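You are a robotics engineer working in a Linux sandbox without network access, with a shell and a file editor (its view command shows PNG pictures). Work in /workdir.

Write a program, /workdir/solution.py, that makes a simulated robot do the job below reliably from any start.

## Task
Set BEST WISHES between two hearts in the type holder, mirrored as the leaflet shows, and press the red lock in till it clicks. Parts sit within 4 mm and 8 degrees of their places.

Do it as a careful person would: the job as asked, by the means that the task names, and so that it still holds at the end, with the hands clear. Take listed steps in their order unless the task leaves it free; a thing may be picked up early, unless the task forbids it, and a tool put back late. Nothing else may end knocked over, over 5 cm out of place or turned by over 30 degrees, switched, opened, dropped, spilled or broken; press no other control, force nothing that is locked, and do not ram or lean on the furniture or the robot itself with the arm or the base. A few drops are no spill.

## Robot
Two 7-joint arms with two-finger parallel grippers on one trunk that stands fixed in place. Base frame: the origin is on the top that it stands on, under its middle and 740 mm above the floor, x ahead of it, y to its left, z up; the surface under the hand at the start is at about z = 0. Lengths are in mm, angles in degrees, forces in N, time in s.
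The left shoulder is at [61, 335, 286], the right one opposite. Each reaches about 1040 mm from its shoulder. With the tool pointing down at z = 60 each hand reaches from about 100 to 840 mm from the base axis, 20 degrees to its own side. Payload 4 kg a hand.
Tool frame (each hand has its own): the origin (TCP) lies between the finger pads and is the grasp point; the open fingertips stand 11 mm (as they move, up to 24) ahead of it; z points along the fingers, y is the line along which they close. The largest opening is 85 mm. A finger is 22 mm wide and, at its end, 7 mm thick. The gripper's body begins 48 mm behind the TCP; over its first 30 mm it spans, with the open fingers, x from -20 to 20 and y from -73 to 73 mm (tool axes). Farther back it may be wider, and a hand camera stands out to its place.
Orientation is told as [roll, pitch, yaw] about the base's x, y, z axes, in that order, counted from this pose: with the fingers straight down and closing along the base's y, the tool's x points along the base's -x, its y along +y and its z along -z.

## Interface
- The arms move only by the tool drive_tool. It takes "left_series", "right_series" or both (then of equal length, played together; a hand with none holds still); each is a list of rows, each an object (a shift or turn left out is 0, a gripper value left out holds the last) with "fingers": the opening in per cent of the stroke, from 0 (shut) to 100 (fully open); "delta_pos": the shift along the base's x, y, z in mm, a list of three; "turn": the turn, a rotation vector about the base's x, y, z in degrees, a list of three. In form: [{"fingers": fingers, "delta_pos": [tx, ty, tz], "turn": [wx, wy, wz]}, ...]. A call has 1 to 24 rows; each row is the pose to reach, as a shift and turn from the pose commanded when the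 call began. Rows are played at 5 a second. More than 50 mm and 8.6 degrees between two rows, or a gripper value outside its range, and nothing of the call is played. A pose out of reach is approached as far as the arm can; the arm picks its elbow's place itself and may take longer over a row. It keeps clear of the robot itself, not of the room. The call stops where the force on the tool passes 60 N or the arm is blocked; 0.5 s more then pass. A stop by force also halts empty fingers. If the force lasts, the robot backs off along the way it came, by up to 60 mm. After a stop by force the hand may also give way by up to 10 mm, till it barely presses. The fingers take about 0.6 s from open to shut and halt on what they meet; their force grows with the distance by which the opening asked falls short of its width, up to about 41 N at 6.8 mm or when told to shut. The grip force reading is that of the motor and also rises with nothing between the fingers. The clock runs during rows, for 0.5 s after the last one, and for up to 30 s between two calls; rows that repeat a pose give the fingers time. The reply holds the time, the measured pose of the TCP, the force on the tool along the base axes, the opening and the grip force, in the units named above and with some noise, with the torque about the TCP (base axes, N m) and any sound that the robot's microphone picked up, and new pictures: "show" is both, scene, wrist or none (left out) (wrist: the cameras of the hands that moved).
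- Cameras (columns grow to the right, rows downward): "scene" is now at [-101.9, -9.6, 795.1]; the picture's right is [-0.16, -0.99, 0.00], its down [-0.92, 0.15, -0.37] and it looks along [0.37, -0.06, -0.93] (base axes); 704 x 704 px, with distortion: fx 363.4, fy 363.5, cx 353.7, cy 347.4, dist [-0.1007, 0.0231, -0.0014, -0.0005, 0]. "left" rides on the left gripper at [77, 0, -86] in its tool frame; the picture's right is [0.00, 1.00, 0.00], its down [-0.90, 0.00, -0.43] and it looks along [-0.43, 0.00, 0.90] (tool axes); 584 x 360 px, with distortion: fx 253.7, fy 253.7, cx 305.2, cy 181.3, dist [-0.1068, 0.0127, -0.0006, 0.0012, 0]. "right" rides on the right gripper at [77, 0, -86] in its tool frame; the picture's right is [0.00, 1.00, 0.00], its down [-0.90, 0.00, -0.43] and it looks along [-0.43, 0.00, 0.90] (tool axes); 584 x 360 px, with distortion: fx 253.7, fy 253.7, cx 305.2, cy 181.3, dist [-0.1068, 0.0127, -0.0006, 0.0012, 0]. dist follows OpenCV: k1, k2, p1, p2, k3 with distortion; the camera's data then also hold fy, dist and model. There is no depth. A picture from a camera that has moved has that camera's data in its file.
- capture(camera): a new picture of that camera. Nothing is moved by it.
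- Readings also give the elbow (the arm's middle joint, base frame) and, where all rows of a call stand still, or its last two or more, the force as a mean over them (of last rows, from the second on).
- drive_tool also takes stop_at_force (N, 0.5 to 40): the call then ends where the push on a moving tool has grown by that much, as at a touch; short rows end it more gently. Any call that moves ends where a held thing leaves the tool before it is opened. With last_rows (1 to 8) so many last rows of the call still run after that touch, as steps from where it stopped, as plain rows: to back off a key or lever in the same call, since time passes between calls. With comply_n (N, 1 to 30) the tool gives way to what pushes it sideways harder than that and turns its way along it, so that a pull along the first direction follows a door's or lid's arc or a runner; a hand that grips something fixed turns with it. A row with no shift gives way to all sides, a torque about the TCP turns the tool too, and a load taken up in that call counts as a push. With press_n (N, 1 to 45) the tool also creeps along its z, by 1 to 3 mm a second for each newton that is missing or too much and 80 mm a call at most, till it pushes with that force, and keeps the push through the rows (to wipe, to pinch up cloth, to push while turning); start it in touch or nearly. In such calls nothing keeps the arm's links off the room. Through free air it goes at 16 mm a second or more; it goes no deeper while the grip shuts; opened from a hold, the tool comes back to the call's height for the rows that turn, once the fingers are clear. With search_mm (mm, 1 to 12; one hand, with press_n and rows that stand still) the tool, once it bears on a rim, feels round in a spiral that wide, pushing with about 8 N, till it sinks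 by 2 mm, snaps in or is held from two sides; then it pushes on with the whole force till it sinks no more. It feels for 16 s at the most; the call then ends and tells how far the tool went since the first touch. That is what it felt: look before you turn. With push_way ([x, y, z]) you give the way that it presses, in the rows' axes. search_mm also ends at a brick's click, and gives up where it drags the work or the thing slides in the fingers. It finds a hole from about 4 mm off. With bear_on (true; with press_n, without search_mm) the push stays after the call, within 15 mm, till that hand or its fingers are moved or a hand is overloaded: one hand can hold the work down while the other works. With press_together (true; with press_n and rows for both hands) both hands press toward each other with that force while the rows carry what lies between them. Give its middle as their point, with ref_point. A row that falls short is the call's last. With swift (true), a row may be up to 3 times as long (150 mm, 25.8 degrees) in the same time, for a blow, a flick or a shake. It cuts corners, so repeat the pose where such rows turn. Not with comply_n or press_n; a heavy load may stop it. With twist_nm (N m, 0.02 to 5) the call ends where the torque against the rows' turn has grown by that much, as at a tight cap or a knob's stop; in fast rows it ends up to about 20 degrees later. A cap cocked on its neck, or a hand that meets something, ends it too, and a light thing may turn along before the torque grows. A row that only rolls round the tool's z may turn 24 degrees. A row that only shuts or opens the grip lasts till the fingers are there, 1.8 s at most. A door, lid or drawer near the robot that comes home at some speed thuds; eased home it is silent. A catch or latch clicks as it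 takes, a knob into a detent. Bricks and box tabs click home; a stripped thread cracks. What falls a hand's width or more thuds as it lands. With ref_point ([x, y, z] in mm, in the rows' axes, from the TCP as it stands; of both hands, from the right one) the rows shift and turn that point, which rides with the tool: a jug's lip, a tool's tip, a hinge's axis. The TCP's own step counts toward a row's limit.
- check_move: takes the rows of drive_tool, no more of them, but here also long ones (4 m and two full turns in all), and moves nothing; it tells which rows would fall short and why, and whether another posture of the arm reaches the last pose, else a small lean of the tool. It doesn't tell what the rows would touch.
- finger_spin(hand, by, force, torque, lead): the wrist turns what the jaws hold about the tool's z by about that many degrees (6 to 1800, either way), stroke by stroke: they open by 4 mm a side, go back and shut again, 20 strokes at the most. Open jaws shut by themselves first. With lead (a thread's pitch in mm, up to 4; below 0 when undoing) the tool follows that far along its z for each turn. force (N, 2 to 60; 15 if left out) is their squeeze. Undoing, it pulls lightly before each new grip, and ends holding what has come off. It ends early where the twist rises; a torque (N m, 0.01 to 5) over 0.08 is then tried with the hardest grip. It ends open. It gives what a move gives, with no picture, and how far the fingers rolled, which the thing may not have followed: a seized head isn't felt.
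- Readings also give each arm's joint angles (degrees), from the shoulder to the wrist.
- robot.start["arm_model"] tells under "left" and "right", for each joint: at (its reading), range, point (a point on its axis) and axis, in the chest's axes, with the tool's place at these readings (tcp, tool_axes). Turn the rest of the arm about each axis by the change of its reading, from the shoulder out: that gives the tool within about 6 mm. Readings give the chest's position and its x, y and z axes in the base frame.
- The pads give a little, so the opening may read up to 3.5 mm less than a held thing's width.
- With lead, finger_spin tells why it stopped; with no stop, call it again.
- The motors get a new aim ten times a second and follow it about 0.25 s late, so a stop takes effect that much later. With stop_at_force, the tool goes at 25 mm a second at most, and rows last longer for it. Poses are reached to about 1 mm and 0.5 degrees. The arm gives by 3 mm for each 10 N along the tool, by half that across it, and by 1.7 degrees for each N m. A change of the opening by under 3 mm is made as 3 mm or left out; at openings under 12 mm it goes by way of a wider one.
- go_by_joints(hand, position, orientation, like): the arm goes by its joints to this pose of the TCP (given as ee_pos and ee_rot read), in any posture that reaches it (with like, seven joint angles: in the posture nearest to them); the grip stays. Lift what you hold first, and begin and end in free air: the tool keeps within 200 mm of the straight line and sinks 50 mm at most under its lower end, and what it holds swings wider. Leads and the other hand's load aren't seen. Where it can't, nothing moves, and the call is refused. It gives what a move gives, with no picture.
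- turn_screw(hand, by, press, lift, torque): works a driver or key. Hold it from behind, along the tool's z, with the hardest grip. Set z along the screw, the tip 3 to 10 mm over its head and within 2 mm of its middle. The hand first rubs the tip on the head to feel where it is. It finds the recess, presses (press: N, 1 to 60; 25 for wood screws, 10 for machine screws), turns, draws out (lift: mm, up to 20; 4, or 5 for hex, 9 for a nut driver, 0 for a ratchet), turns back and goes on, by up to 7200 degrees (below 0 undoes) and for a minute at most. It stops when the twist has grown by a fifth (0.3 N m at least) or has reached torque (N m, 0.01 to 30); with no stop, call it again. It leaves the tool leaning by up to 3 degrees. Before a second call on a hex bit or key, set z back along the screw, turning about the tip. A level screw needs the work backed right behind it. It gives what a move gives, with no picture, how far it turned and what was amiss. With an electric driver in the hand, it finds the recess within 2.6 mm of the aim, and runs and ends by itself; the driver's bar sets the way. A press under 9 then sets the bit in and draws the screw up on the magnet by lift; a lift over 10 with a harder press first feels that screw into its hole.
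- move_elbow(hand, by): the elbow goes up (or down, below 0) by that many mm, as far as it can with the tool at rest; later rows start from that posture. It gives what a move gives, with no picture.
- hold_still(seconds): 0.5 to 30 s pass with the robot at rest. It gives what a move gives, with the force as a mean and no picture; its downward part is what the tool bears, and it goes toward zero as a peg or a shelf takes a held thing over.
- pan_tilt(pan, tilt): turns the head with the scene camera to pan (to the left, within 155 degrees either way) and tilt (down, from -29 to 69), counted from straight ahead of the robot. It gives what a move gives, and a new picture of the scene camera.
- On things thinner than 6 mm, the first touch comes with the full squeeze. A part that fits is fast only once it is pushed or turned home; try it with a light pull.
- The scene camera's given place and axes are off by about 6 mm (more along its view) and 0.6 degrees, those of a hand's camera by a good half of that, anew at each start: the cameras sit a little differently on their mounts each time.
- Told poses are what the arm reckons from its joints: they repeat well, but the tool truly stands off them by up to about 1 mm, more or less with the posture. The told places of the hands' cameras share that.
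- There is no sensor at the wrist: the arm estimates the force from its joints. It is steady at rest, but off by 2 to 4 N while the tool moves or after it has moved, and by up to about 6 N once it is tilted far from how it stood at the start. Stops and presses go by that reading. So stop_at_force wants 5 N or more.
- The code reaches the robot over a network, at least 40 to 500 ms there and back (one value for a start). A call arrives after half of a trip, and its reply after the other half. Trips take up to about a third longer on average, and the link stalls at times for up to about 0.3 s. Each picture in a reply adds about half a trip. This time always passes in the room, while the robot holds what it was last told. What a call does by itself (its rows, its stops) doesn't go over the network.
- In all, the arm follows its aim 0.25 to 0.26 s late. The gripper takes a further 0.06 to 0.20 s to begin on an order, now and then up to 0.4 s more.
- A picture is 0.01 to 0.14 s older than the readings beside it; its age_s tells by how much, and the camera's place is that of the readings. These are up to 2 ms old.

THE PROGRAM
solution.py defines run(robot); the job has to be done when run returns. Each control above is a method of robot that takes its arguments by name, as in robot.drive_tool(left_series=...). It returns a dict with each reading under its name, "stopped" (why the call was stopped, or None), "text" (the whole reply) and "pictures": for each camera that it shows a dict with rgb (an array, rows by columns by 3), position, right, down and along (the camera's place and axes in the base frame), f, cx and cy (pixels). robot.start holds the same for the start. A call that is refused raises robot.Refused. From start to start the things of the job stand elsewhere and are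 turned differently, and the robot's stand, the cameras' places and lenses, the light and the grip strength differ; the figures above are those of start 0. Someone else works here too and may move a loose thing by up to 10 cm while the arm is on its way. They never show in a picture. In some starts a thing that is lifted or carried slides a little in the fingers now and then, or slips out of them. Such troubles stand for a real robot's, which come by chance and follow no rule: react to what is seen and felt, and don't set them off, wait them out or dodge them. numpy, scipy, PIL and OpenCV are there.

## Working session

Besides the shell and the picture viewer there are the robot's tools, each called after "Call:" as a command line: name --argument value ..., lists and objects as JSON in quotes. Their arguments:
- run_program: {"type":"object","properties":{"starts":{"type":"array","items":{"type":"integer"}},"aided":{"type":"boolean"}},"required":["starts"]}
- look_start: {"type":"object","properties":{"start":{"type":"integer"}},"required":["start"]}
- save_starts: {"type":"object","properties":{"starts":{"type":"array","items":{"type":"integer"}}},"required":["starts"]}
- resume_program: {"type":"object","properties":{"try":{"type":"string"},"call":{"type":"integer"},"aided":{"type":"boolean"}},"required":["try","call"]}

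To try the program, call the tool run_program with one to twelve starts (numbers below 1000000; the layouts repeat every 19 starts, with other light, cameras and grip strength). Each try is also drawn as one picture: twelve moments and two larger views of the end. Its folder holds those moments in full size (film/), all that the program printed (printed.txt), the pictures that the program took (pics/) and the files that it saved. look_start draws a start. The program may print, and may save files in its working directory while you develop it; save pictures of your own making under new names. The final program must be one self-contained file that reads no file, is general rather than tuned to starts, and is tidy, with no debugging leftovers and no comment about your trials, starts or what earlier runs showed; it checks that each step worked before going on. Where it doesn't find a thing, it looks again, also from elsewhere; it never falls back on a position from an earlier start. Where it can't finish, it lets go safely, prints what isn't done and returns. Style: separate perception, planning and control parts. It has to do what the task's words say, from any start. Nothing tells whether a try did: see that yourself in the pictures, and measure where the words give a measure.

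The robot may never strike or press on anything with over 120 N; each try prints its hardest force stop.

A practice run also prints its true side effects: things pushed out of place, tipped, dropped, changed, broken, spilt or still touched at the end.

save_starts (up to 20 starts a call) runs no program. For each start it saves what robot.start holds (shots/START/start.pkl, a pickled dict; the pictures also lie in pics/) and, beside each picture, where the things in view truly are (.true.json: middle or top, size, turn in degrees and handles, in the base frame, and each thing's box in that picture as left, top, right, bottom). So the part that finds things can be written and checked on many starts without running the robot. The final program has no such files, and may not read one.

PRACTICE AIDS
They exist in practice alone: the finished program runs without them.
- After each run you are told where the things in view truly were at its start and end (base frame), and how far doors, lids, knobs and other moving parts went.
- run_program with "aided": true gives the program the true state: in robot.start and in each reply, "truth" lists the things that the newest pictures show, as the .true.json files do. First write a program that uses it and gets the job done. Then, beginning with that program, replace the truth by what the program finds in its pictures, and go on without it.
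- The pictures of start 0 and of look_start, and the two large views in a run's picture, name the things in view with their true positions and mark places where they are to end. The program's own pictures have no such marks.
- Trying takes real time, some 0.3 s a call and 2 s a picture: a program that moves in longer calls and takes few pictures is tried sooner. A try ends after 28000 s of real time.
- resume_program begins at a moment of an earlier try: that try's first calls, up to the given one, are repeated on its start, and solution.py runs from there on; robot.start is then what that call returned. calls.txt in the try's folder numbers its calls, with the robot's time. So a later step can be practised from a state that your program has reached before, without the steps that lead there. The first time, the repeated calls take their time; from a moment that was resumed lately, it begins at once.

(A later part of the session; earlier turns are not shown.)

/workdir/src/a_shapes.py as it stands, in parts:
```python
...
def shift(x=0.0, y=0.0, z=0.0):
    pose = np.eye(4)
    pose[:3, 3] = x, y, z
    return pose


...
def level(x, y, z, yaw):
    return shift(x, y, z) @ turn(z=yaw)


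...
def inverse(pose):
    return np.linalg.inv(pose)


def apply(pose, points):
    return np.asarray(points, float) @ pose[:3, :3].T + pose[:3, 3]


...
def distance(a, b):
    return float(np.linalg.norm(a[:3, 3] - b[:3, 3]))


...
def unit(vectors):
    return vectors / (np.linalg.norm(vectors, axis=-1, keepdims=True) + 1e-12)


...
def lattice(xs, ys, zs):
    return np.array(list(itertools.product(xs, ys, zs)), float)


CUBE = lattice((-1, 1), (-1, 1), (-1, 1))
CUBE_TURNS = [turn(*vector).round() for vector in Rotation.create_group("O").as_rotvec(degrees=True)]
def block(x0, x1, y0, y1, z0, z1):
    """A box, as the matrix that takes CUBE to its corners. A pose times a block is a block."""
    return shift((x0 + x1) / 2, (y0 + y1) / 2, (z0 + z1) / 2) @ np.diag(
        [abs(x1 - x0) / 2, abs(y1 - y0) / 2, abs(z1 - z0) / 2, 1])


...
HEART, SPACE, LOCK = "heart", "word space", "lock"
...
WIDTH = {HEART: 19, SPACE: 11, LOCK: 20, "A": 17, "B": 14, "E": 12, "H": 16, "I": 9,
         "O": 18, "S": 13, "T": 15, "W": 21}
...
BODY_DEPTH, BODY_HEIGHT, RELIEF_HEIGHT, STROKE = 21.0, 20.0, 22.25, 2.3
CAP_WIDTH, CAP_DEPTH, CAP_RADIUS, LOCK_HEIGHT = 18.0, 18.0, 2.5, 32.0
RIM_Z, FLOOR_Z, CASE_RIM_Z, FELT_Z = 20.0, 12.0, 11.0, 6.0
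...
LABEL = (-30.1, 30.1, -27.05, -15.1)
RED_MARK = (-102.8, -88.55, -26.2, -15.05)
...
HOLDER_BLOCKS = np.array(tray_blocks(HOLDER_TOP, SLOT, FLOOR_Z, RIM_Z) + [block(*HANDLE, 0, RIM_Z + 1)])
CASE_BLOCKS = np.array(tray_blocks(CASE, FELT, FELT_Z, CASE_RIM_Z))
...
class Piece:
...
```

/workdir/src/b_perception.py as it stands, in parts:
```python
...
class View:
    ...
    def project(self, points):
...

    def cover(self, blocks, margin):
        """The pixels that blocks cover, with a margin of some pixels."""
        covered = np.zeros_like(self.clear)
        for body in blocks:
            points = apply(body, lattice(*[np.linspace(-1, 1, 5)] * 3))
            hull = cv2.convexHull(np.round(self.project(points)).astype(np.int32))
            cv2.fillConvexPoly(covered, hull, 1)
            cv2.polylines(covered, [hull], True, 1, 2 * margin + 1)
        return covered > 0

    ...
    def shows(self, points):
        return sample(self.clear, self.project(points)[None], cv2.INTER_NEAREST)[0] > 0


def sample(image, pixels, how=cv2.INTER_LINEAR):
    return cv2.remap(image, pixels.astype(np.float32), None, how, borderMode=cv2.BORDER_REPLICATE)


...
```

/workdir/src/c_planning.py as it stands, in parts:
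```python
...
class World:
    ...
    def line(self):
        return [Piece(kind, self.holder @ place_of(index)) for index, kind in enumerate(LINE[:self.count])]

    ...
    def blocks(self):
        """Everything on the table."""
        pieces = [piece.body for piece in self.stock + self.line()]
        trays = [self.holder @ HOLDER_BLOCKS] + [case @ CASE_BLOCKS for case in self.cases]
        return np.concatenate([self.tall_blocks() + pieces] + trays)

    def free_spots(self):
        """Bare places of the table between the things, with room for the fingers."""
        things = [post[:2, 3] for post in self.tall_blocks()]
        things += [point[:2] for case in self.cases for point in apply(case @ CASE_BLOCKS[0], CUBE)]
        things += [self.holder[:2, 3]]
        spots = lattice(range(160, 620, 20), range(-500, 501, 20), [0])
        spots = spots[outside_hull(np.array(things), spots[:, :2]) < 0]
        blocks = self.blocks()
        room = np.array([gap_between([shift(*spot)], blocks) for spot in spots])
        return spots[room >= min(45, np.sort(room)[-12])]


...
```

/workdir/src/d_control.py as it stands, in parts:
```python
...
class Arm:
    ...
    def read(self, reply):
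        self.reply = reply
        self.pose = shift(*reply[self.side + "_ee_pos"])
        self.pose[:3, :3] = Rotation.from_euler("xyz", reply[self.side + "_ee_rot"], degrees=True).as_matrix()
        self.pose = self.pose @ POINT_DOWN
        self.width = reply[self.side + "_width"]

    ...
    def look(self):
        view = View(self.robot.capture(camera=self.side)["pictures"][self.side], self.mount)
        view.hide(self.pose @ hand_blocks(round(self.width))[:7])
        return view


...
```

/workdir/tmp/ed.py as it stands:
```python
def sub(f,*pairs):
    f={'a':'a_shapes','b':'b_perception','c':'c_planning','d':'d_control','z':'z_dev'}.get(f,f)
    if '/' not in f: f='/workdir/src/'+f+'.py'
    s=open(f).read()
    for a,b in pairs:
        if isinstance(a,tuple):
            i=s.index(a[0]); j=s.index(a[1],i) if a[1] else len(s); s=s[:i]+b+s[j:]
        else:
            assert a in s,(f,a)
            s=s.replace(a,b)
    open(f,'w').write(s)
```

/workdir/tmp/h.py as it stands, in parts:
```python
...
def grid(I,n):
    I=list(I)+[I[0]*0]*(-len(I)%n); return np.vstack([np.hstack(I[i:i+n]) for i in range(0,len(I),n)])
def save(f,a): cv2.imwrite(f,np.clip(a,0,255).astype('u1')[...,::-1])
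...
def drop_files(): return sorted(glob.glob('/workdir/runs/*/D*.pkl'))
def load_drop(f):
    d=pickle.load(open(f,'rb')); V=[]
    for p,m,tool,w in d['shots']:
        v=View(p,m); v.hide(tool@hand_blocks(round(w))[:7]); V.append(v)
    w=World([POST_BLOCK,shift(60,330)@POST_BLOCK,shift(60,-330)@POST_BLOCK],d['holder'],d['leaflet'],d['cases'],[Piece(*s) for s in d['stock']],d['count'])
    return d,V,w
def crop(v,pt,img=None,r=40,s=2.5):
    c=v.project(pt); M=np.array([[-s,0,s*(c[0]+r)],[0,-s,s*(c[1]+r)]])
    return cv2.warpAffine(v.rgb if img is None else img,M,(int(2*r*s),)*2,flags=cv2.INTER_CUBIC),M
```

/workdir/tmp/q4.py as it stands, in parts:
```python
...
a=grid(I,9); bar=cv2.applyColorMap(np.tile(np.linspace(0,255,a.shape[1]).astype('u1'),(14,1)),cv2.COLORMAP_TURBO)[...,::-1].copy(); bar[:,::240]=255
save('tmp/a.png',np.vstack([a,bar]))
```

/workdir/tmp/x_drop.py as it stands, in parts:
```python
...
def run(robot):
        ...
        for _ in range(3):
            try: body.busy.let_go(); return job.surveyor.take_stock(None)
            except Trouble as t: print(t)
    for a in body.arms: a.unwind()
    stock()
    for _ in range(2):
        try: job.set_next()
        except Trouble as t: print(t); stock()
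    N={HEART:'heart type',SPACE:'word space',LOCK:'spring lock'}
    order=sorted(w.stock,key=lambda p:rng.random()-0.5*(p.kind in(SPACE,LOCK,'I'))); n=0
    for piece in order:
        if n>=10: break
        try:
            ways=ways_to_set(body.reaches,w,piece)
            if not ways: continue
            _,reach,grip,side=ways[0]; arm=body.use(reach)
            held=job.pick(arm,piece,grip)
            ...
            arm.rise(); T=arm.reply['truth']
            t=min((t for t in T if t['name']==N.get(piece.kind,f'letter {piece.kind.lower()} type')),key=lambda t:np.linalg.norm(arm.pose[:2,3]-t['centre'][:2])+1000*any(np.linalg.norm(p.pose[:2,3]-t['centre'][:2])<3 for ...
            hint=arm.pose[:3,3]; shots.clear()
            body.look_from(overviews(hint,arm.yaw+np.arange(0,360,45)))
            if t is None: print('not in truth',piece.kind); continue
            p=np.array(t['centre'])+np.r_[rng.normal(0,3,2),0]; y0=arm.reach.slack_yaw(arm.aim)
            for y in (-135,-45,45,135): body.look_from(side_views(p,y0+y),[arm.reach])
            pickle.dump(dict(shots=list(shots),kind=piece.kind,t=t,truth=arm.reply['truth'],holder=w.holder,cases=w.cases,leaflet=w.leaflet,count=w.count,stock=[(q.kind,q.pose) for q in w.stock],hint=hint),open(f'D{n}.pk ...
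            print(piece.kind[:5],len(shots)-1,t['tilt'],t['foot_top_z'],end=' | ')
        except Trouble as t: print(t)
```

```bash
cd /workdir && cat >> src/b_perception.py <<'E'

# ---- pieces that have fallen ---------------------------------------------------------

def tints(view):
    """How much yellower and how much redder than the table each pixel is."""
    red, green, blue = cv2.split(cv2.GaussianBlur(view.rgb, (0, 0), 0.8))
    yellowness, redness = (green - blue) / (green + blue + 10), (red - green) / (red + green + 10)
    table = (redness > 0.08) & (yellowness < 0.1) & (green > 50)
    if table.sum() < 500:
        return yellowness - 0.02, redness - 0.15
    return yellowness - np.median(yellowness[table]), redness - np.median(redness[table])


def odd_spots(view, known):
    """Places where the view shows brass or red that none of the known blocks accounts for."""
    yellowness, redness = tints(view)
    unexplained = (view.clear > 0) & ~view.cover(known["pieces"], 3) & ~view.cover(known["marks"], 3)
    odd = unexplained & ((yellowness > np.where(view.cover(known["wood"], 5), 0.28, 0.13)) | (redness > 0.15))
    odd = cv2.morphologyEx(odd.astype(np.uint8), cv2.MORPH_CLOSE, np.ones((3, 3)))
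    odd = cv2.morphologyEx(odd, cv2.MORPH_OPEN, np.ones((3, 3)))
    _, _, stats, middles = cv2.connectedComponentsWithStats(odd)
    return [view.point_at(middle, 15) for middle, area in zip(middles[1:], stats[1:, cv2.CC_STAT_AREA])
            if 35 < area < 4000]


def blend_weights(points):
    """The weights that make points of the unit cube from its corners."""
    return np.prod(1 + points[..., None, :] * CUBE, -1).reshape(-1, 8).astype(np.float32) / 8


SPREAD = np.linspace(-0.8, 0.8, 5)
ON_FACES = blend_weights(np.array([np.roll(lattice([1], SPREAD, SPREAD), k, 1) for k in range(3)]))
ON_EDGES = blend_weights(np.array([np.roll(lattice(SPREAD, [y], [z]), k, 1)
                                   for k in range(3) for y, z in ((1, 1), (1, -1), (-1, 1))]))


class BoxEvidence:
    """What one view has to say for boxes of brass, steel or red plastic."""

    def __init__(self, view, known):
        self.view = view
        yellowness, redness = tints(view)
        telling = (view.clear > 0) & ~view.cover(known["pieces"], 1)
        plain = telling & ~view.cover(known["marks"], 1)
        brass = np.clip((yellowness - 0.2) / 0.08, -1, 1)
        self.maps = {"brass": brass * plain, "red": np.clip((redness - 0.1) / 0.06, -1, 1) * plain,
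                     "face": np.interp(yellowness, (0.02, 0.14, 0.22, 0.34), (0, 1, 1, -1)).astype(np.float32) * plain,
                     "steel": -np.clip(np.maximum(brass, (redness - 0.1) / 0.06), 0, 1) * plain}
        tone = np.log(cv2.GaussianBlur(view.rgb, (0, 0), 1.0) + 8)
        self.slopes = [cv2.Sobel(tone, cv2.CV_32F, *way, scale=1 / 8) for way in ((1, 0), (0, 1))]
        self.telling = telling.astype(np.float32)

    def support(self, blocks, sides, top):
        """For each block, the evidence for it and the most that there could be, in pixels."""
        eye = np.linalg.solve(blocks, np.broadcast_to(self.view.pose[:, 3:], (len(blocks), 4, 1)))[:, :3, 0]
        corners = (CUBE * np.sign(eye)[:, None]) @ blocks[:, :3, :3].swapaxes(1, 2) + blocks[:, None, :3, 3]
        corners = self.view.project(corners).astype(np.float32)
        facing = np.abs(eye) > 1

        pixels = ON_FACES @ corners
        values = sample(self.maps[sides], pixels).reshape(-1, 3, 25)
        values[:, 2] = np.where(eye[:, 2:] > 0, sample(self.maps[top], pixels[:, 50:]), values[:, 2])
        pixels = pixels.reshape(-1, 3, 25, 2)
        u, v = pixels[:, :, 4] - pixels[:, :, 0], pixels[:, :, 20] - pixels[:, :, 0]
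        areas = np.abs(u[..., 0] * v[..., 1] - u[..., 1] * v[..., 0]) / 0.64 * facing

        pixels = ON_EDGES @ corners
        spans = pixels[:, 4::5] - pixels[:, ::5]
        along = np.repeat(unit(spans), 5, 1)
        slope = sample(self.slopes[0], pixels) * along[..., 1:] - sample(self.slopes[1], pixels) * along[..., :1]
        slope = np.linalg.norm(slope, axis=-1)
        sharp = ((slope / (slope + 0.1) - 0.35) * sample(self.telling, pixels)).reshape(-1, 9, 5).mean(2)
        first, second = np.roll(facing, -1, 1), np.roll(facing, -2, 1)
        lengths = 20 * np.linalg.norm(spans, axis=-1) * np.stack([first | second, first, second], -1).reshape(-1, 9)
        return np.array([(areas * values.mean(2)).sum(1) + (lengths * sharp).sum(1),
                         areas.sum(1) * (sides != "steel") + 0.4 * lengths.sum(1)])


def parts_of(kind):
    """A piece's blocks around the middle of its body, with the looks of their sides and tops."""
    body = block(-WIDTH[kind] / 2, WIDTH[kind] / 2, -BODY_DEPTH / 2, BODY_DEPTH / 2, -BODY_HEIGHT / 2, BODY_HEIGHT / 2)
    if kind != LOCK:
        return [(body, "brass", "brass" if kind == SPACE else "face")]
    cap = block(-CAP_WIDTH / 2, CAP_WIDTH / 2, -CAP_DEPTH / 2, CAP_DEPTH / 2, BODY_HEIGHT / 2, LOCK_HEIGHT - BODY_HEIGHT / 2)
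    return [(body, "steel", "steel"), (cap @ np.diag([0.93, 0.93, 0.9, 1]), "red", "red")]


def fit_fallen(evidence, kind, near):
    """Fit a piece, lying any way near a point, to several views: from each of a cube's 24 turns,
    try poses at random around the best so far, ever more closely."""
    def support(poses):
        return sum(view.support(poses @ part, sides, top) for view in evidence for part, sides, top in parts_of(kind))

    random = np.random.default_rng(0)
    best = np.array([level(*near, random.uniform(0, 90)) @ axes for axes in CUBE_TURNS])
    for scale, keep in zip(np.geomspace(9, 0.15, 22), np.geomspace(30, 2, 22)):
        count = max(60, 400 // len(best))
        tried = np.repeat(best, count, 0)
        noise = random.normal(size=(len(tried), 6)) * scale * (1, 1, 0.8, 2, 2, 4)
        noise[:, 3:5] *= random.random((len(tried), 1)) < (0.2 if scale > 5 else 0.7)
        noise[::count] = 0
        tried[:, :3, 3] += noise[:, :3]
        tried[:, :3, :3] = Rotation.from_rotvec(noise[:, 3:], degrees=True).as_matrix() @ tried[:, :3, :3]
        tried[1:25] = best[0] @ np.array(CUBE_TURNS)
        scores = support(tried)[0].reshape(len(best), count)
        best = tried.reshape(len(best), count, 4, 4)[np.arange(len(best)), scores.argmax(1)]
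        best = best[np.argsort(-scores.max(1))[:round(keep)]]
    found, most = support(best[:1])[:, 0]
    return found, Piece(kind, best[0] @ shift(z=-BODY_HEIGHT / 2), found / most)

E
python3 - <<'E'
exec(open('/workdir/tmp/ed.py').read())
sub('b',('''    def cover(self''','''    def point_at(self, pixel, height):
        """The point at this height that a pixel shows."""
        bent = ((pixel - self.middle) / self.focal).reshape(1, 1, 2)
        ray = self.pose[:3, :3] @ np.append(cv2.undistortPoints(bent, np.eye(3), np.array(self.dist)), 1)
        return self.pose[:3, 3] + ray * (height - self.pose[2, 3]) / min(ray[2], -0.01)

    def cover(self'''))
sub('c',('''    def free_spots(self):''','''    def coloured_blocks(self):
        """The known things that look like brass or red, by how like a piece they look."""
        marks = [self.holder @ block(*mark, RIM_Z, RIM_Z + 0.5) for mark in (LABEL, RED_MARK)]
        wood = [self.holder @ HOLDER_BLOCKS[-1]] + [case @ wall for case in self.cases for wall in CASE_BLOCKS[1:]]
        return {"pieces": [piece.body for piece in self.stock + self.line()], "marks": marks, "wood": wood}

    def free_spots(self):'''))
E
cat > tmp/t4.py <<'E'
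from h import *
F=drop_files(); I=[]; extra={}
sel=[int(a) for a in sys.argv[2:]] or range(len(F)); show=[int(a) for a in sys.argv[1].split(',') if a]
try: cache=pickle.load(open('tmp/fits.pkl','rb'))
except Exception: cache={}
N={HEART:'heart type',SPACE:'word space',LOCK:'spring lock'}
name=lambda k:N.get(k,f'letter {k.lower()} type')
for i in sel:
    d,V,w=load_drop(F[i]); t=d['t']; run=F[i].split('/')[-2]
    # known others: from truth where upright, else earlier fits
    st=[]
    for u in d['truth']:
        k=[k for k in WIDTH if name(k)==u['name']]
        if not k or np.linalg.norm(np.subtract(u['centre'],t['centre']))<3: continue
        if u['tilt']<3: st.append(Piece(k[0],level(*u['centre'][:2],u['foot_top_z'][0],u['yaw'])))
        else: st+=[Piece(kk,p) for f,(kk,p) in cache.items() if run in f and np.linalg.norm(Piece(kk,p).body[:3,3]-u['centre'])<4][:1]
    w.stock=st+[p for p in w.stock if all(distance(p.pose,q.pose)>15 for q in st) and np.linalg.norm(p.body[:3,3]-t['centre'])>15]
    K=w.coloured_blocks(); t0=time.time()
    sp=[s for s in odd_spots(V[0],K) if np.linalg.norm(s[:2]-d['hint'][:2])<200]; ds=sorted(round(np.linalg.norm(s[:2]-t['centre'][:2])) for s in sp)
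    near=min(sp,key=lambda s:np.linalg.norm(s[:2]-t['centre'][:2])) if ds and ds[0]<25 else np.r_[t['centre'][:2],15]
    E=[BoxEvidence(v,K) for v in V[1:]]
    f,p=fit_fallen(E,d['kind'],near); cache[F[i]]=(p.kind,p.pose)
    e=p.body[:3,3]-t['centre']; tilt=np.degrees(np.arccos(p.pose[2,2])); off=np.degrees(np.arccos(abs(p.pose[2,:3]).max()))
    bad=np.abs(e).max()>1.7 or abs(tilt-t['tilt'])>5
    print(i,d['kind'][:5],len(E),ds,'err',e.round(1),'tilt',round(tilt),t['tilt'],'off',round(off,1),'s',round(p.score,2),round(time.time()-t0,1),'BAD'*int(bad))
    if i in show or (bad and not show):
        for v in (V[1:]*4)[:4]:
            a,M=crop(v,t['centre'],r=36); a=255*np.clip(a/255,0,1)**0.75
            c=v.project(apply(p.pose@shift(z=10)@parts_of(p.kind)[0][0],CUBE))@M[:,:2].T+M[:,2]
            for m,n in itertools.combinations(range(8),2):
                if np.abs(CUBE[m]-CUBE[n]).sum()==2: cv2.line(a,tuple(c[m].astype(int)),tuple(c[n].astype(int)),(255,0,0) if CUBE[m,2]+CUBE[n,2]==2 else (0,255,255),1)
            I.append(a)
pickle.dump(cache,open('tmp/fits.pkl','wb'))
if I: save('tmp/a.png',grid(I[:48],8))
E
python3 tmp/t4.py ""
```

```text
0 lock 4 [5] err [ 0.4 -0.8 -2. ] tilt 2 0 off 1.9 s 0.35 0.8 BAD
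1 I 4 [1] err [-0.5 -0.8 -0.4] tilt 0 0 off 0.4 s 0.83 0.5 
2 heart 4 [1, 209] err [ 0.7  0.  -1.6] tilt 90 90 off 0.5 s 0.86 0.5 
3 E 4 [10] err [ 0.1 -0.3 -0.9] tilt 90 90 off 0.8 s 0.62 0.5 
4 S 4 [0] err [-0.6 -0.4 -2.3] tilt 180 90 off 0.2 s 0.68 0.4 BAD
5 word  4 [1] err [-0.4 -0.6 -1. ] tilt 92 90 off 2.1 s 0.99 0.4 
6 E 4 [1] err [ 0.5 -0.1 -0.1] tilt 1 0 off 1.5 s 0.71 0.4 
7 S 4 [1] err [ 0.3 -1.  -0.5] tilt 1 0 off 0.6 s 0.75 0.4 
8 T 4 [1] err [-0.5 -1.1 -1.2] tilt 92 90 off 1.7 s 0.91 0.4 
9 S 4 [1] err [ 0.6 -0.2 -1.1] tilt 88 90 off 2.6 s 0.8 0.4 
10 word  4 [2] err [-0.1 -0.4 -0.8] tilt 90 90 off 0.8 s 0.85 0.4 
11 S 4 [2, 186] err [-0.5 -1.1 -1.1] tilt 91 90 off 0.7 s 0.85 0.5 
12 T 2 [1] err [ 0.7 -0.6 -0.8] tilt 87 90 off 3.2 s 0.89 0.2 
13 S 4 [2, 204, 206, 206, 218] err [ 0.1 -0.6 -0.4] tilt 1 0 off 0.8 s 0.87 0.4 
14 heart 4 [0, 169, 180] err [ 0.9  0.5 -1.2] tilt 89 90 off 1.2 s 0.84 0.4 
15 S 4 [1] err [-0.2 -0.4  0.2] tilt 1 0 off 0.8 s 0.62 0.5 
16 A 4 [2] err [-0.4  0.1 -0.1] tilt 1 0 off 1.3 s 0.76 0.4 
17 lock 4 [13] err [ 0.5  0.  -1. ] tilt 88 90 off 2.4 s 0.58 0.9 
18 E 4 [2, 203] err [-0.1 -0.2  0.2] tilt 17 16 off 16.6 s 0.66 0.5 
19 H 4 [2, 146] err [ 0.6  0.2 -0.6] tilt 90 90 off 1.1 s 0.7 0.5 
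20 lock 4 [4] err [-0.8 -0.5 -2. ] tilt 1 0 off 1.5 s 0.29 0.9 BAD
21 I 4 [1] err [-0.  -2.  -0.9] tilt 88 90 off 1.6 s 0.62 0.4 BAD
22 O 4 [1] err [-0.1 -0.5  0. ] tilt 2 0 off 1.5 s 0.71 0.4 
23 E 4 [2] err [-0.3  0.4 -0.7] tilt 89 90 off 2.7 s 0.84 0.5 
24 E 4 [2, 62] err [-0.6 -0.2  0.2] tilt 1 0 off 0.9 s 0.66 0.4 
25 T 4 [2] err [-1.   0.2 -1.2] tilt 92 90 off 2.2 s 0.71 0.5 
26 heart 4 [5, 10, 101] err [-0.5  0.5 -0.5] tilt 0 0 off 0.4 s 0.86 0.4 
27 S 4 [3, 71] err [ 0.8  1.7 -1.2] tilt 90 90 off 0.5 s 0.62 0.4 BAD
28 S 4 [1] err [-0.8 -0.1 -0.3] tilt 1 0 off 0.8 s 0.8 0.4 
29 S 4 [1] err [-0.3 -0.7 -1. ] tilt 91 90 off 1.6 s 0.77 0.4 
```

```bash
cd /workdir && python3 - <<'E'
exec(open('/workdir/tmp/ed.py').read())
sub('b',("np.array([level(*near, random.uniform(0, 90)) @ axes for axes in CUBE_TURNS])","np.array([level(*near, yaw) @ axes for yaw in (0, 45) for axes in CUBE_TURNS])"),
("zip(np.geomspace(9, 0.15, 22), np.geomspace(30, 2, 22))","zip(np.geomspace(8, 0.12, 30), np.linspace(54, -10, 30))"),("[:round(keep)]","[:max(round(keep), 2)]"))
E
python3 tmp/t4.py 0,4,17,20,21,27 0 4 17 20 21 27
```

```text
0 lock 4 [5] err [ 0.5 -0.8 -1.9] tilt 1 0 off 1.3 s 0.35 2.0 BAD
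4 S 4 [0] err [-0.6 -0.4 -2.2] tilt 179 90 off 0.7 s 0.68 1.1 BAD
17 lock 4 [13] err [ 0.4  0.1 -0.9] tilt 87 90 off 2.6 s 0.58 2.0 
20 lock 4 [4] err [-0.9 -0.5 -1.9] tilt 2 0 off 2.0 s 0.29 1.8 BAD
21 I 4 [1] err [-0.  -2.1 -0.9] tilt 88 90 off 1.7 s 0.62 0.9 BAD
27 S 4 [3, 71] err [ 0.8  1.7 -1.1] tilt 90 90 off 0.3 s 0.62 0.8 BAD
```

View /workdir/tmp/a.png

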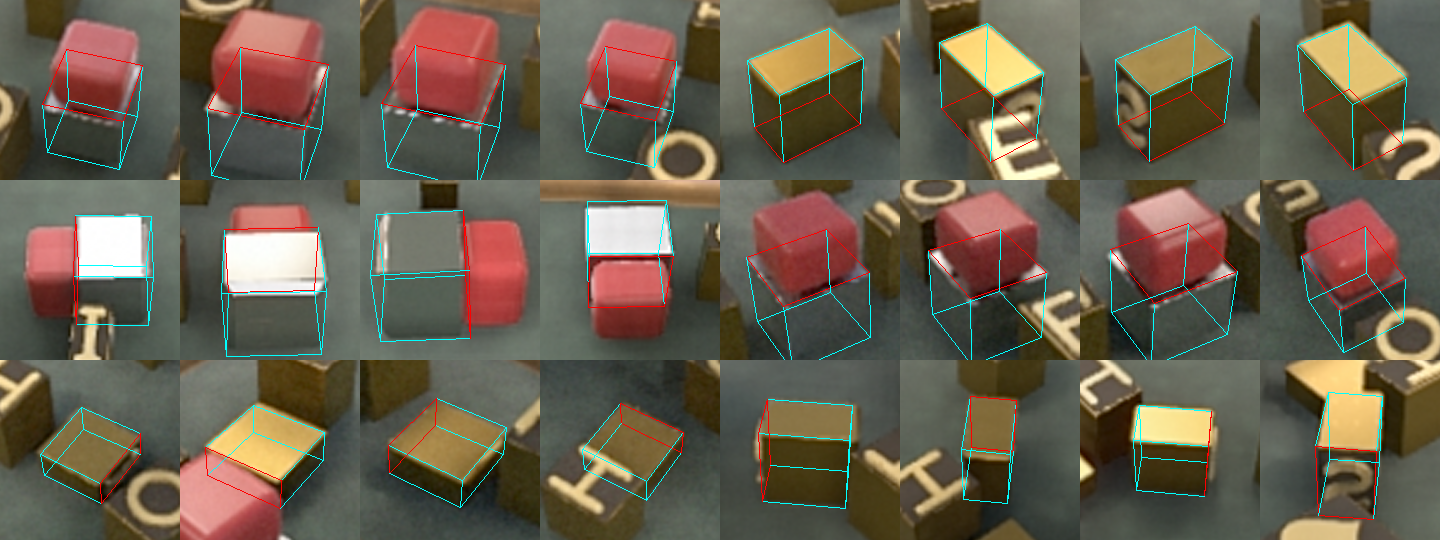

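```bash
cd /workdir && cat > tmp/q6.py <<'E'
from h import *
cache=pickle.load(open('tmp/fits.pkl','rb')); out={'glyph side':[],'glyph top':[],'side':[],'top':[]}
for n,f in enumerate(drop_files()):
    if f not in cache: continue
    k,p=cache[f]
    if k==LOCK: continue
    d,V,w=load_drop(f); B=p@shift(z=10)@parts_of(k)[0][0]
    for v in V[1:]:
        y,_=tints(v); e=BoxEvidence(v,w.coloured_blocks()); tex=np.hypot(e.slopes[0][...,1],e.slopes[1][...,1])
        eye=(inverse(B)@v.pose[:,3])[:3]
        for a in range(3):
            nrm=unit(B[:3,a])*np.sign(eye[a])
            if nrm@unit(v.pose[:3,3]-B[:3,3])<0.4: continue
            px=v.project(apply(B,np.roll(lattice([np.sign(eye[a])],SPREAD*.8,SPREAD*.8),a,1)))[None]
            ok=sample(e.telling,px)>0.5
            if ok.sum()<8: continue
            key=('glyph ' if a==2 and eye[a]>0 and k!=SPACE else '')+('top' if nrm[2]>.7 else 'side')
            r=[sample(y,px)[ok].mean(),np.median(sample(tex,px)[ok])]
            if n==4: print(key,np.round(r,3).tolist(),end=' ')
            else: out[key].append(r)
print()
for k,o in out.items(): print(k,len(o),np.percentile(o,[0,10,50,90,100],axis=0).T.round(3).tolist())
E
python3 tmp/q6.py
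```

```text
side [0.4259999990463257, 0.019999999552965164] top [0.36899998784065247, 0.008999999612569809] side [0.28700000047683716, 0.017000000923871994] top [0.289000004529953, 0.004999999888241291] side [0.4650000035762787, 0.012000000104308128] side [0.17100000381469727, 0.16599999368190765] top [0.3109999895095825, 0.006000000052154064] 
glyph side 15 [[0.043, 0.134, 0.163, 0.202, 0.208], [0.036, 0.045, 0.133, 0.206, 0.215]]
glyph top 44 [[0.1, 0.134, 0.159, 0.192, 0.207], [0.021, 0.109, 0.236, 0.294, 0.324]]
side 126 [[0.088, 0.299, 0.403, 0.473, 0.522], [0.007, 0.011, 0.019, 0.045, 0.106]]
top 58 [[0.23, 0.284, 0.32, 0.352, 0.377], [0.002, 0.003, 0.005, 0.01, 0.016]]
```

```bash
cd /workdir && python3 - <<'E'
exec(open('/workdir/tmp/ed.py').read())
sub('b',(("        brass = np.clip((yellowness - 0.2)","    def support(self"),'''        tone = np.log(cv2.GaussianBlur(view.rgb, (0, 0), 1.0) + 8)
        self.slopes = [cv2.Sobel(tone, cv2.CV_32F, *way, scale=1 / 8) for way in ((1, 0), (0, 1))]
        self.telling = telling.astype(np.float32)
        brass = np.clip((yellowness - 0.2) / 0.08, -1, 1)
        red = np.clip((redness - 0.1) / 0.06, -1, 1)
        lettered = (np.interp(yellowness, (0.02, 0.12, 0.21, 0.31), (0, 1, 1, -1))
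                    + np.clip(np.hypot(*self.slopes)[..., 1] / 0.05 - 1, -1, 1))
        looks = {"brass": brass, "red": red, "lettered": lettered, "steel": -np.maximum(brass, red).clip(0)}
        self.maps = {look: (likeness * plain).astype(np.float32) for look, likeness in looks.items()}

'''),
(("    body = block(-WIDTH[kind] / 2, WIDTH[kind] / 2, -BODY_DEPTH / 2, BODY_DEPTH / 2, -BODY","def fit_fallen"),'''    body = np.diag([WIDTH[kind] / 2, BODY_DEPTH / 2, BODY_HEIGHT / 2, 1])
    if kind == LOCK:
        half = (LOCK_HEIGHT - BODY_HEIGHT) / 2
        cap = shift(z=BODY_HEIGHT / 2 + half) @ np.diag([CAP_WIDTH / 2 - 0.6, CAP_DEPTH / 2 - 0.6, half, 1])
        return [(body, "steel", "steel"), (cap, "red", "red")]
    if kind == SPACE:
        return [(body, "brass", "brass")]
    return [(body @ block(-1, 1, -1, 1, -1, 1.06), "brass", "lettered")]


'''))
E
python3 tmp/t4.py "" | sed 's/  */ /g' | awk '{printf "%s%s", $0, (NR%2?" || ":"\n")}'
```

```text
0 lock 4 [5] err [-0. -0.2 -3.2] tilt 3 0 off 3.1 s 0.36 1.5 BAD || 1 I 4 [1] err [-0.8 -1. -0.8] tilt 1 0 off 1.4 s 0.93 0.8 
2 heart 4 [1, 209] err [ 0.5 -0.1 -1.5] tilt 90 90 off 0.6 s 0.91 0.8  || 3 E 4 [10] err [-0.3 -0.3 -0.8] tilt 90 90 off 0.4 s 0.65 0.8 
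4 S 4 [0] err [ 0.1 0.4 -1.5] tilt 91 90 off 1.1 s 0.72 0.8  || 5 word 4 [1] err [-0.4 -0.6 -1. ] tilt 88 90 off 1.7 s 0.99 0.8 
6 E 4 [1] err [ 0.4 -0.2 -0.5] tilt 2 0 off 2.0 s 0.8 0.8  || 7 S 4 [1] err [ 0.1 -1. -0.7] tilt 0 0 off 0.2 s 0.88 0.8 
8 T 4 [1] err [-0.6 -1. -1.2] tilt 87 90 off 2.6 s 0.97 0.8  || 9 S 4 [1] err [ 0.5 0.1 -1. ] tilt 87 90 off 3.1 s 0.85 0.9 
10 word 4 [2] err [-0.1 -0.4 -0.8] tilt 90 90 off 0.8 s 0.85 0.8  || 11 S 4 [2, 186] err [-0.4 -0.8 -1. ] tilt 91 90 off 1.0 s 0.91 0.8 
12 T 2 [1] err [ 0.6 -0.4 -0.9] tilt 87 90 off 2.8 s 0.9 0.4  || 13 S 4 [2, 204, 206, 206, 218] err [ 0. -0.7 -0.6] tilt 1 0 off 1.2 s 0.98 0.8 
14 heart 4 [0, 169, 180] err [ 0.6 0.3 -1.1] tilt 88 90 off 1.7 s 0.88 0.8  || 15 S 4 [1] err [-0.2 -0.4 -0. ] tilt 1 0 off 0.9 s 0.72 0.8 
16 A 4 [2] err [-0.2 0. -0.6] tilt 2 0 off 2.0 s 0.85 0.8  || 17 lock 4 [13] err [ 0.5 -0.1 -1.2] tilt 89 90 off 1.0 s 0.61 1.5 
18 E 4 [2, 203] err [-0.2 -0.1 0.2] tilt 17 16 off 16.7 s 0.77 0.8  || 19 H 4 [2, 146] err [ 0.6 0. -0.5] tilt 89 90 off 0.7 s 0.73 0.8 
20 lock 4 [4] err [-1. -0.6 -2.2] tilt 1 0 off 1.4 s 0.3 1.9 BAD || 21 I 4 [1] err [-0.1 -1.6 -1. ] tilt 88 90 off 2.0 s 0.63 1.0 
22 O 4 [1] err [-0.3 -0.5 -0.2] tilt 1 0 off 0.9 s 0.82 1.0  || 23 E 4 [2] err [-0.5 0.3 -0.6] tilt 89 90 off 1.6 s 0.9 1.0 
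24 E 4 [2, 62] err [-0.7 -0.1 -0.2] tilt 1 0 off 1.5 s 0.76 1.1  || 25 T 4 [2] err [-1.1 0.2 -1.4] tilt 91 90 off 1.2 s 0.75 1.0 
26 heart 4 [5, 10, 101] err [-0.5 0.4 -0.6] tilt 1 0 off 0.5 s 0.9 1.0  || 27 S 4 [3, 71] err [ 0.7 1.4 -1.3] tilt 88 90 off 2.5 s 0.67 0.9 
28 S 4 [1] err [-0.8 -0.2 -0.3] tilt 1 0 off 1.1 s 0.93 1.0  || 29 S 4 [1] err [-0.4 -0.4 -1.1] tilt 89 90 off 0.9 s 0.8 0.9 
```

```bash
cd /workdir && ls && wc -l src/* && cat b.sh && cat src/a_shapes.py
```

```text
b.sh
lg.sh
lib0.py
log.txt
old
pics
runs
shots
solution.py
src
start0
tmp
  247 src/a_shapes.py
  457 src/b_perception.py
  312 src/c_planning.py
  415 src/d_control.py
   55 src/z_dev.py
 1486 total
cd /workdir; cat src/[a-d]_*.py > solution.py; [ "$1" = final ] || cat src/z_dev.py $1 >> solution.py; python3 -c "import solution"
"""Set "heart BEST WISHES heart" in the type holder and press the spring lock home.

The file has five parts: geometry, the shapes of the things, perception, planning and control.
Lengths are in mm, angles in degrees, forces in N. Poses are 4 x 4 matrices in the base frame.

The holder's frame lies on the table under the middle of its slot, with y toward the handle.
A piece's frame lies in the middle of its foot, with y toward the top of its letter.
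"""
import itertools
import math
from collections import Counter
from dataclasses import dataclass, field, replace
from functools import lru_cache

import cv2
import numpy as np
from scipy.ndimage import map_coordinates
from scipy.optimize import least_squares
from scipy.spatial.transform import Rotation
from scipy.special import expit


# ======================================================================================
# Geometry
# ======================================================================================

def shift(x=0.0, y=0.0, z=0.0):
    pose = np.eye(4)
    pose[:3, 3] = x, y, z
    return pose


def turn(x=0.0, y=0.0, z=0.0):
    pose = np.eye(4)
    pose[:3, :3] = cv2.Rodrigues(np.radians([x, y, z]))[0]
    return pose


def level(x, y, z, yaw):
    return shift(x, y, z) @ turn(z=yaw)


def twist(six):
    return shift(*six[:3]) @ turn(*six[3:])


def inverse(pose):
    return np.linalg.inv(pose)


def apply(pose, points):
    return np.asarray(points, float) @ pose[:3, :3].T + pose[:3, 3]


def yaw_of(pose):
    """The heading of a pose, taken from its y axis, so that it serves for the tool too."""
    return math.degrees(math.atan2(-pose[0, 1], pose[1, 1]))


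def wrap(angle, period=360.0):
    return (angle + period / 2) % period - period / 2


def turn_between(start, end):
    """The rotation vector, about the base's axes, that takes one pose's axes to the other's."""
    return Rotation.from_matrix(end[:3, :3] @ start[:3, :3].T).as_rotvec(degrees=True)


def distance(a, b):
    return float(np.linalg.norm(a[:3, 3] - b[:3, 3]))


def angle(a, b):
    return float(np.linalg.norm(turn_between(a, b)))


def unit(vectors):
    return vectors / (np.linalg.norm(vectors, axis=-1, keepdims=True) + 1e-12)


def angle_about(axis, start, end):
    return math.degrees(math.atan2(np.cross(start, end) @ axis, start @ end))


def lattice(xs, ys, zs):
    return np.array(list(itertools.product(xs, ys, zs)), float)


CUBE = lattice((-1, 1), (-1, 1), (-1, 1))
CUBE_TURNS = [turn(*vector).round() for vector in Rotation.create_group("O").as_rotvec(degrees=True)]


def block(x0, x1, y0, y1, z0, z1):
    """A box, as the matrix that takes CUBE to its corners. A pose times a block is a block."""
    return shift((x0 + x1) / 2, (y0 + y1) / 2, (z0 + z1) / 2) @ np.diag(
        [abs(x1 - x0) / 2, abs(y1 - y0) / 2, abs(z1 - z0) / 2, 1])


def gap_between(blocks, others):
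    """The least gap between two sets of blocks, by separating axes; below 0 where they overlap."""
    a, b = (m[..., :3, :].swapaxes(-1, -2).reshape(-1, 4, 3)
            for m in np.broadcast_arrays(np.array(blocks)[:, None], np.array(others)[None]))
    edges = np.concatenate([a[:, :3], b[:, :3]], 1)
    crossed = np.cross(a[:, :3, None], b[:, None, :3]).reshape(-1, 9, 3) + (0, 0, 1e-6)
    axes = unit(np.concatenate([edges, crossed], 1))
    apart = np.abs(axes @ (a - b)[:, 3, :, None])[..., 0] - np.abs(axes @ edges.swapaxes(1, 2)).sum(2)
    return float(apart.max(1).min())


def plane_grid(half_x, half_y, step):
    """Points of the plane z = 0 as rows by columns by 3, with the origin in the middle."""
    nx, ny = int(half_x / step), int(half_y / step)
    x, y = np.meshgrid(np.arange(-nx, nx + 1) * step, np.arange(-ny, ny + 1) * step)
    return np.stack([x, y, np.zeros_like(x)], -1).astype(float)


# ======================================================================================
# The shapes of the things
# ======================================================================================

HEART, SPACE, LOCK = "heart", "word space", "lock"
LINE = (HEART, *"BEST", SPACE, *"WISHES", HEART, LOCK)      # from the holder's +x end on
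WIDTH = {HEART: 19, SPACE: 11, LOCK: 20, "A": 17, "B": 14, "E": 12, "H": 16, "I": 9,
         "O": 18, "S": 13, "T": 15, "W": 21}
SPARES = ("A", "O")
TWO_WAY = {SPACE, LOCK, "H", "I", "O", "S"}                 # the same after half a turn
BODY_DEPTH, BODY_HEIGHT, RELIEF_HEIGHT, STROKE = 21.0, 20.0, 22.25, 2.3
CAP_WIDTH, CAP_DEPTH, CAP_RADIUS, LOCK_HEIGHT = 18.0, 18.0, 2.5, 32.0

RIM_Z, FLOOR_Z, CASE_RIM_Z, FELT_Z = 20.0, 12.0, 11.0, 6.0
HOLDER_TOP = (-119.2, 119.2, -29.9, 29.9)                   # rectangles as x0, x1, y0, y1
SLOT = (-105.4, 105.4, -10.95, 10.95)
LABEL = (-30.1, 30.1, -27.05, -15.1)
RED_MARK = (-102.8, -88.55, -26.2, -15.05)
HANDLE = (-11.0, 11.0, 30.0, 106.0)
CASE = (-117.5, 117.5, -75.0, 75.0)
FELT = (-111.5, 111.5, -69.0, 69.0)
LEAFLET_HALF_WIDTH, LEAFLET_LENGTH, LEAFLET_LEAN = 210.0, 295.0, 26.0

STROKE_OF_JAWS, PAD_HALF_WIDTH, TIP_AHEAD = 85.0, 11.0, 23.5
POINT_DOWN = turn(y=180)


def arc(x, y, rx, ry, start, end):
    t = np.radians(np.linspace(start, end, 25))
    return list(zip(x + rx * np.cos(t), y + ry * np.sin(t)))


def letter_strokes(letter):
    """The middle lines of a letter's strokes, mirrored as they are on the type."""
    h = 6.75
    return {
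        "A": [[(-6.5, -h), (0, h), (6.5, -h)], [(-4.5, -2.7), (4.5, -2.7)]],
        "B": [[(5, -h), (5, h), *arc(0, 3.51, 4.15, 3.24, 90, 270), (5, 0.27),
               *arc(0, -3.24, 5, 3.51, 90, 270), (5, -h)]],
        "E": [[(-4, h), (4, h), (4, -h), (-4, -h)], [(4, 0.27), (-2.75, 0.27)]],
        "H": [[(-6, h), (-6, -h)], [(6, h), (6, -h)], [(-6, 0), (6, 0)]],
        "I": [[(-2, h), (2, h)], [(0, h), (0, -h)], [(-2, -h), (2, -h)]],
        "O": [arc(0, 0, 7, h, 0, 360)],
        "S": [arc(0, h / 2, 4.5, h / 2, 153, -90) + arc(0, -h / 2, 4.5, h / 2, 90, 333)],
        "T": [[(-5.5, h), (5.5, h)], [(0, h), (0, -h)]],
        "W": [[(-8.5, h), (-4.4, -h), (0, 4.6), (4.4, -h), (8.5, h)]],
    }[letter]


def heart_outline():
    t = np.linspace(0, 2 * np.pi, 61)
    y = 13 * np.cos(t) - 5 * np.cos(2 * t) - 2 * np.cos(3 * t) - np.cos(4 * t)
    return np.stack([8 * np.sin(t) ** 3, y / 2 + 1.3], -1)


def distance_to_lines(lines, points):
    starts = np.concatenate([np.array(line)[:-1] for line in lines])
    spans = np.concatenate([np.diff(line, axis=0) for line in lines])
    offsets = points[..., None, :2] - starts
    share = np.clip((offsets * spans).sum(-1) / ((spans ** 2).sum(-1) + 1e-12), 0, 1)
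    return np.linalg.norm(offsets - share[..., None] * spans, axis=-1).min(-1)


def outside_rectangle(rectangle, points):
    """How far points lie outside a rectangle; below 0 inside it."""
    x0, x1, y0, y1 = rectangle
    x, y = points[..., 0], points[..., 1]
    return np.maximum(np.maximum(x0 - x, x - x1), np.maximum(y0 - y, y - y1))


def outside_relief(kind, points):
    """How far points of a type's face lie outside its bright relief; below 0 on it."""
    if kind != HEART:
        return distance_to_lines(letter_strokes(kind), points) - STROKE / 2
    outline = heart_outline().astype(np.float32)
    inside = [cv2.pointPolygonTest(outline, (x, y), True) for x, y, _ in points.reshape(-1, 3)]
    return -np.reshape(inside, points.shape[:-1])


def height_of(kind):
    return {SPACE: BODY_HEIGHT, LOCK: LOCK_HEIGHT}.get(kind, RELIEF_HEIGHT)


def body_of(kind):
    return block(-WIDTH[kind] / 2, WIDTH[kind] / 2, -BODY_DEPTH / 2, BODY_DEPTH / 2, 0, height_of(kind))


def tray_blocks(outer, inner, floor, rim):
    """The floor and the four walls of a tray."""
    (x0, x1, y0, y1), (u0, u1, v0, v1) = outer, inner
    walls = ((x0, u0, y0, y1), (u1, x1, y0, y1), (x0, x1, y0, v0), (x0, x1, v1, y1))
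    return [block(*outer, 0, floor)] + [block(*wall, 0, rim) for wall in walls]


@lru_cache(None)
def finger_blocks(opening):
    """The pads, the fingers behind them and their knuckles, in the tool's frame."""
    return np.array([block(-half, half, side * opening / 2, side * (opening / 2 + thick), *along)
                     for half, thick, along in ((PAD_HALF_WIDTH, 7.5, (-14, TIP_AHEAD)),
                                                (8, 13, (-14, 17)), (18, 40, (-48, -12)))
                     for side in (-1, 1)])


@lru_cache(None)
def hand_blocks(opening):
    """The fingers, the gripper's body, the wrist and the camera, in the tool's frame."""
    return np.array([*finger_blocks(opening), block(-20, 20, -73, 73, -78, -48),
                     block(-46, 46, -55, 55, -360, -78), block(40, 105, -28, 28, -135, -70)])


TABLE_BLOCK = block(-1000, 2000, -2000, 2000, -100, 0)
HOLDER_BLOCKS = np.array(tray_blocks(HOLDER_TOP, SLOT, FLOOR_Z, RIM_Z) + [block(*HANDLE, 0, RIM_Z + 1)])
CASE_BLOCKS = np.array(tray_blocks(CASE, FELT, FELT_Z, CASE_RIM_Z))
LEAFLET_BLOCK = turn(x=-LEAFLET_LEAN) @ block(-LEAFLET_HALF_WIDTH, LEAFLET_HALF_WIDTH, 0, 170, 0, LEAFLET_LENGTH)
POST_BLOCK = block(-45, 45, -45, 45, 0, 330)                # the foot of an arm or of the head's mast


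@dataclass(eq=False)
class Piece:
    kind: str
    pose: np.ndarray
    score: float = 0.0

    @property
    def body(self):
        return self.pose @ body_of(self.kind)

    @property
    def upright(self):
        return self.pose[2, 2] > 0.999
```

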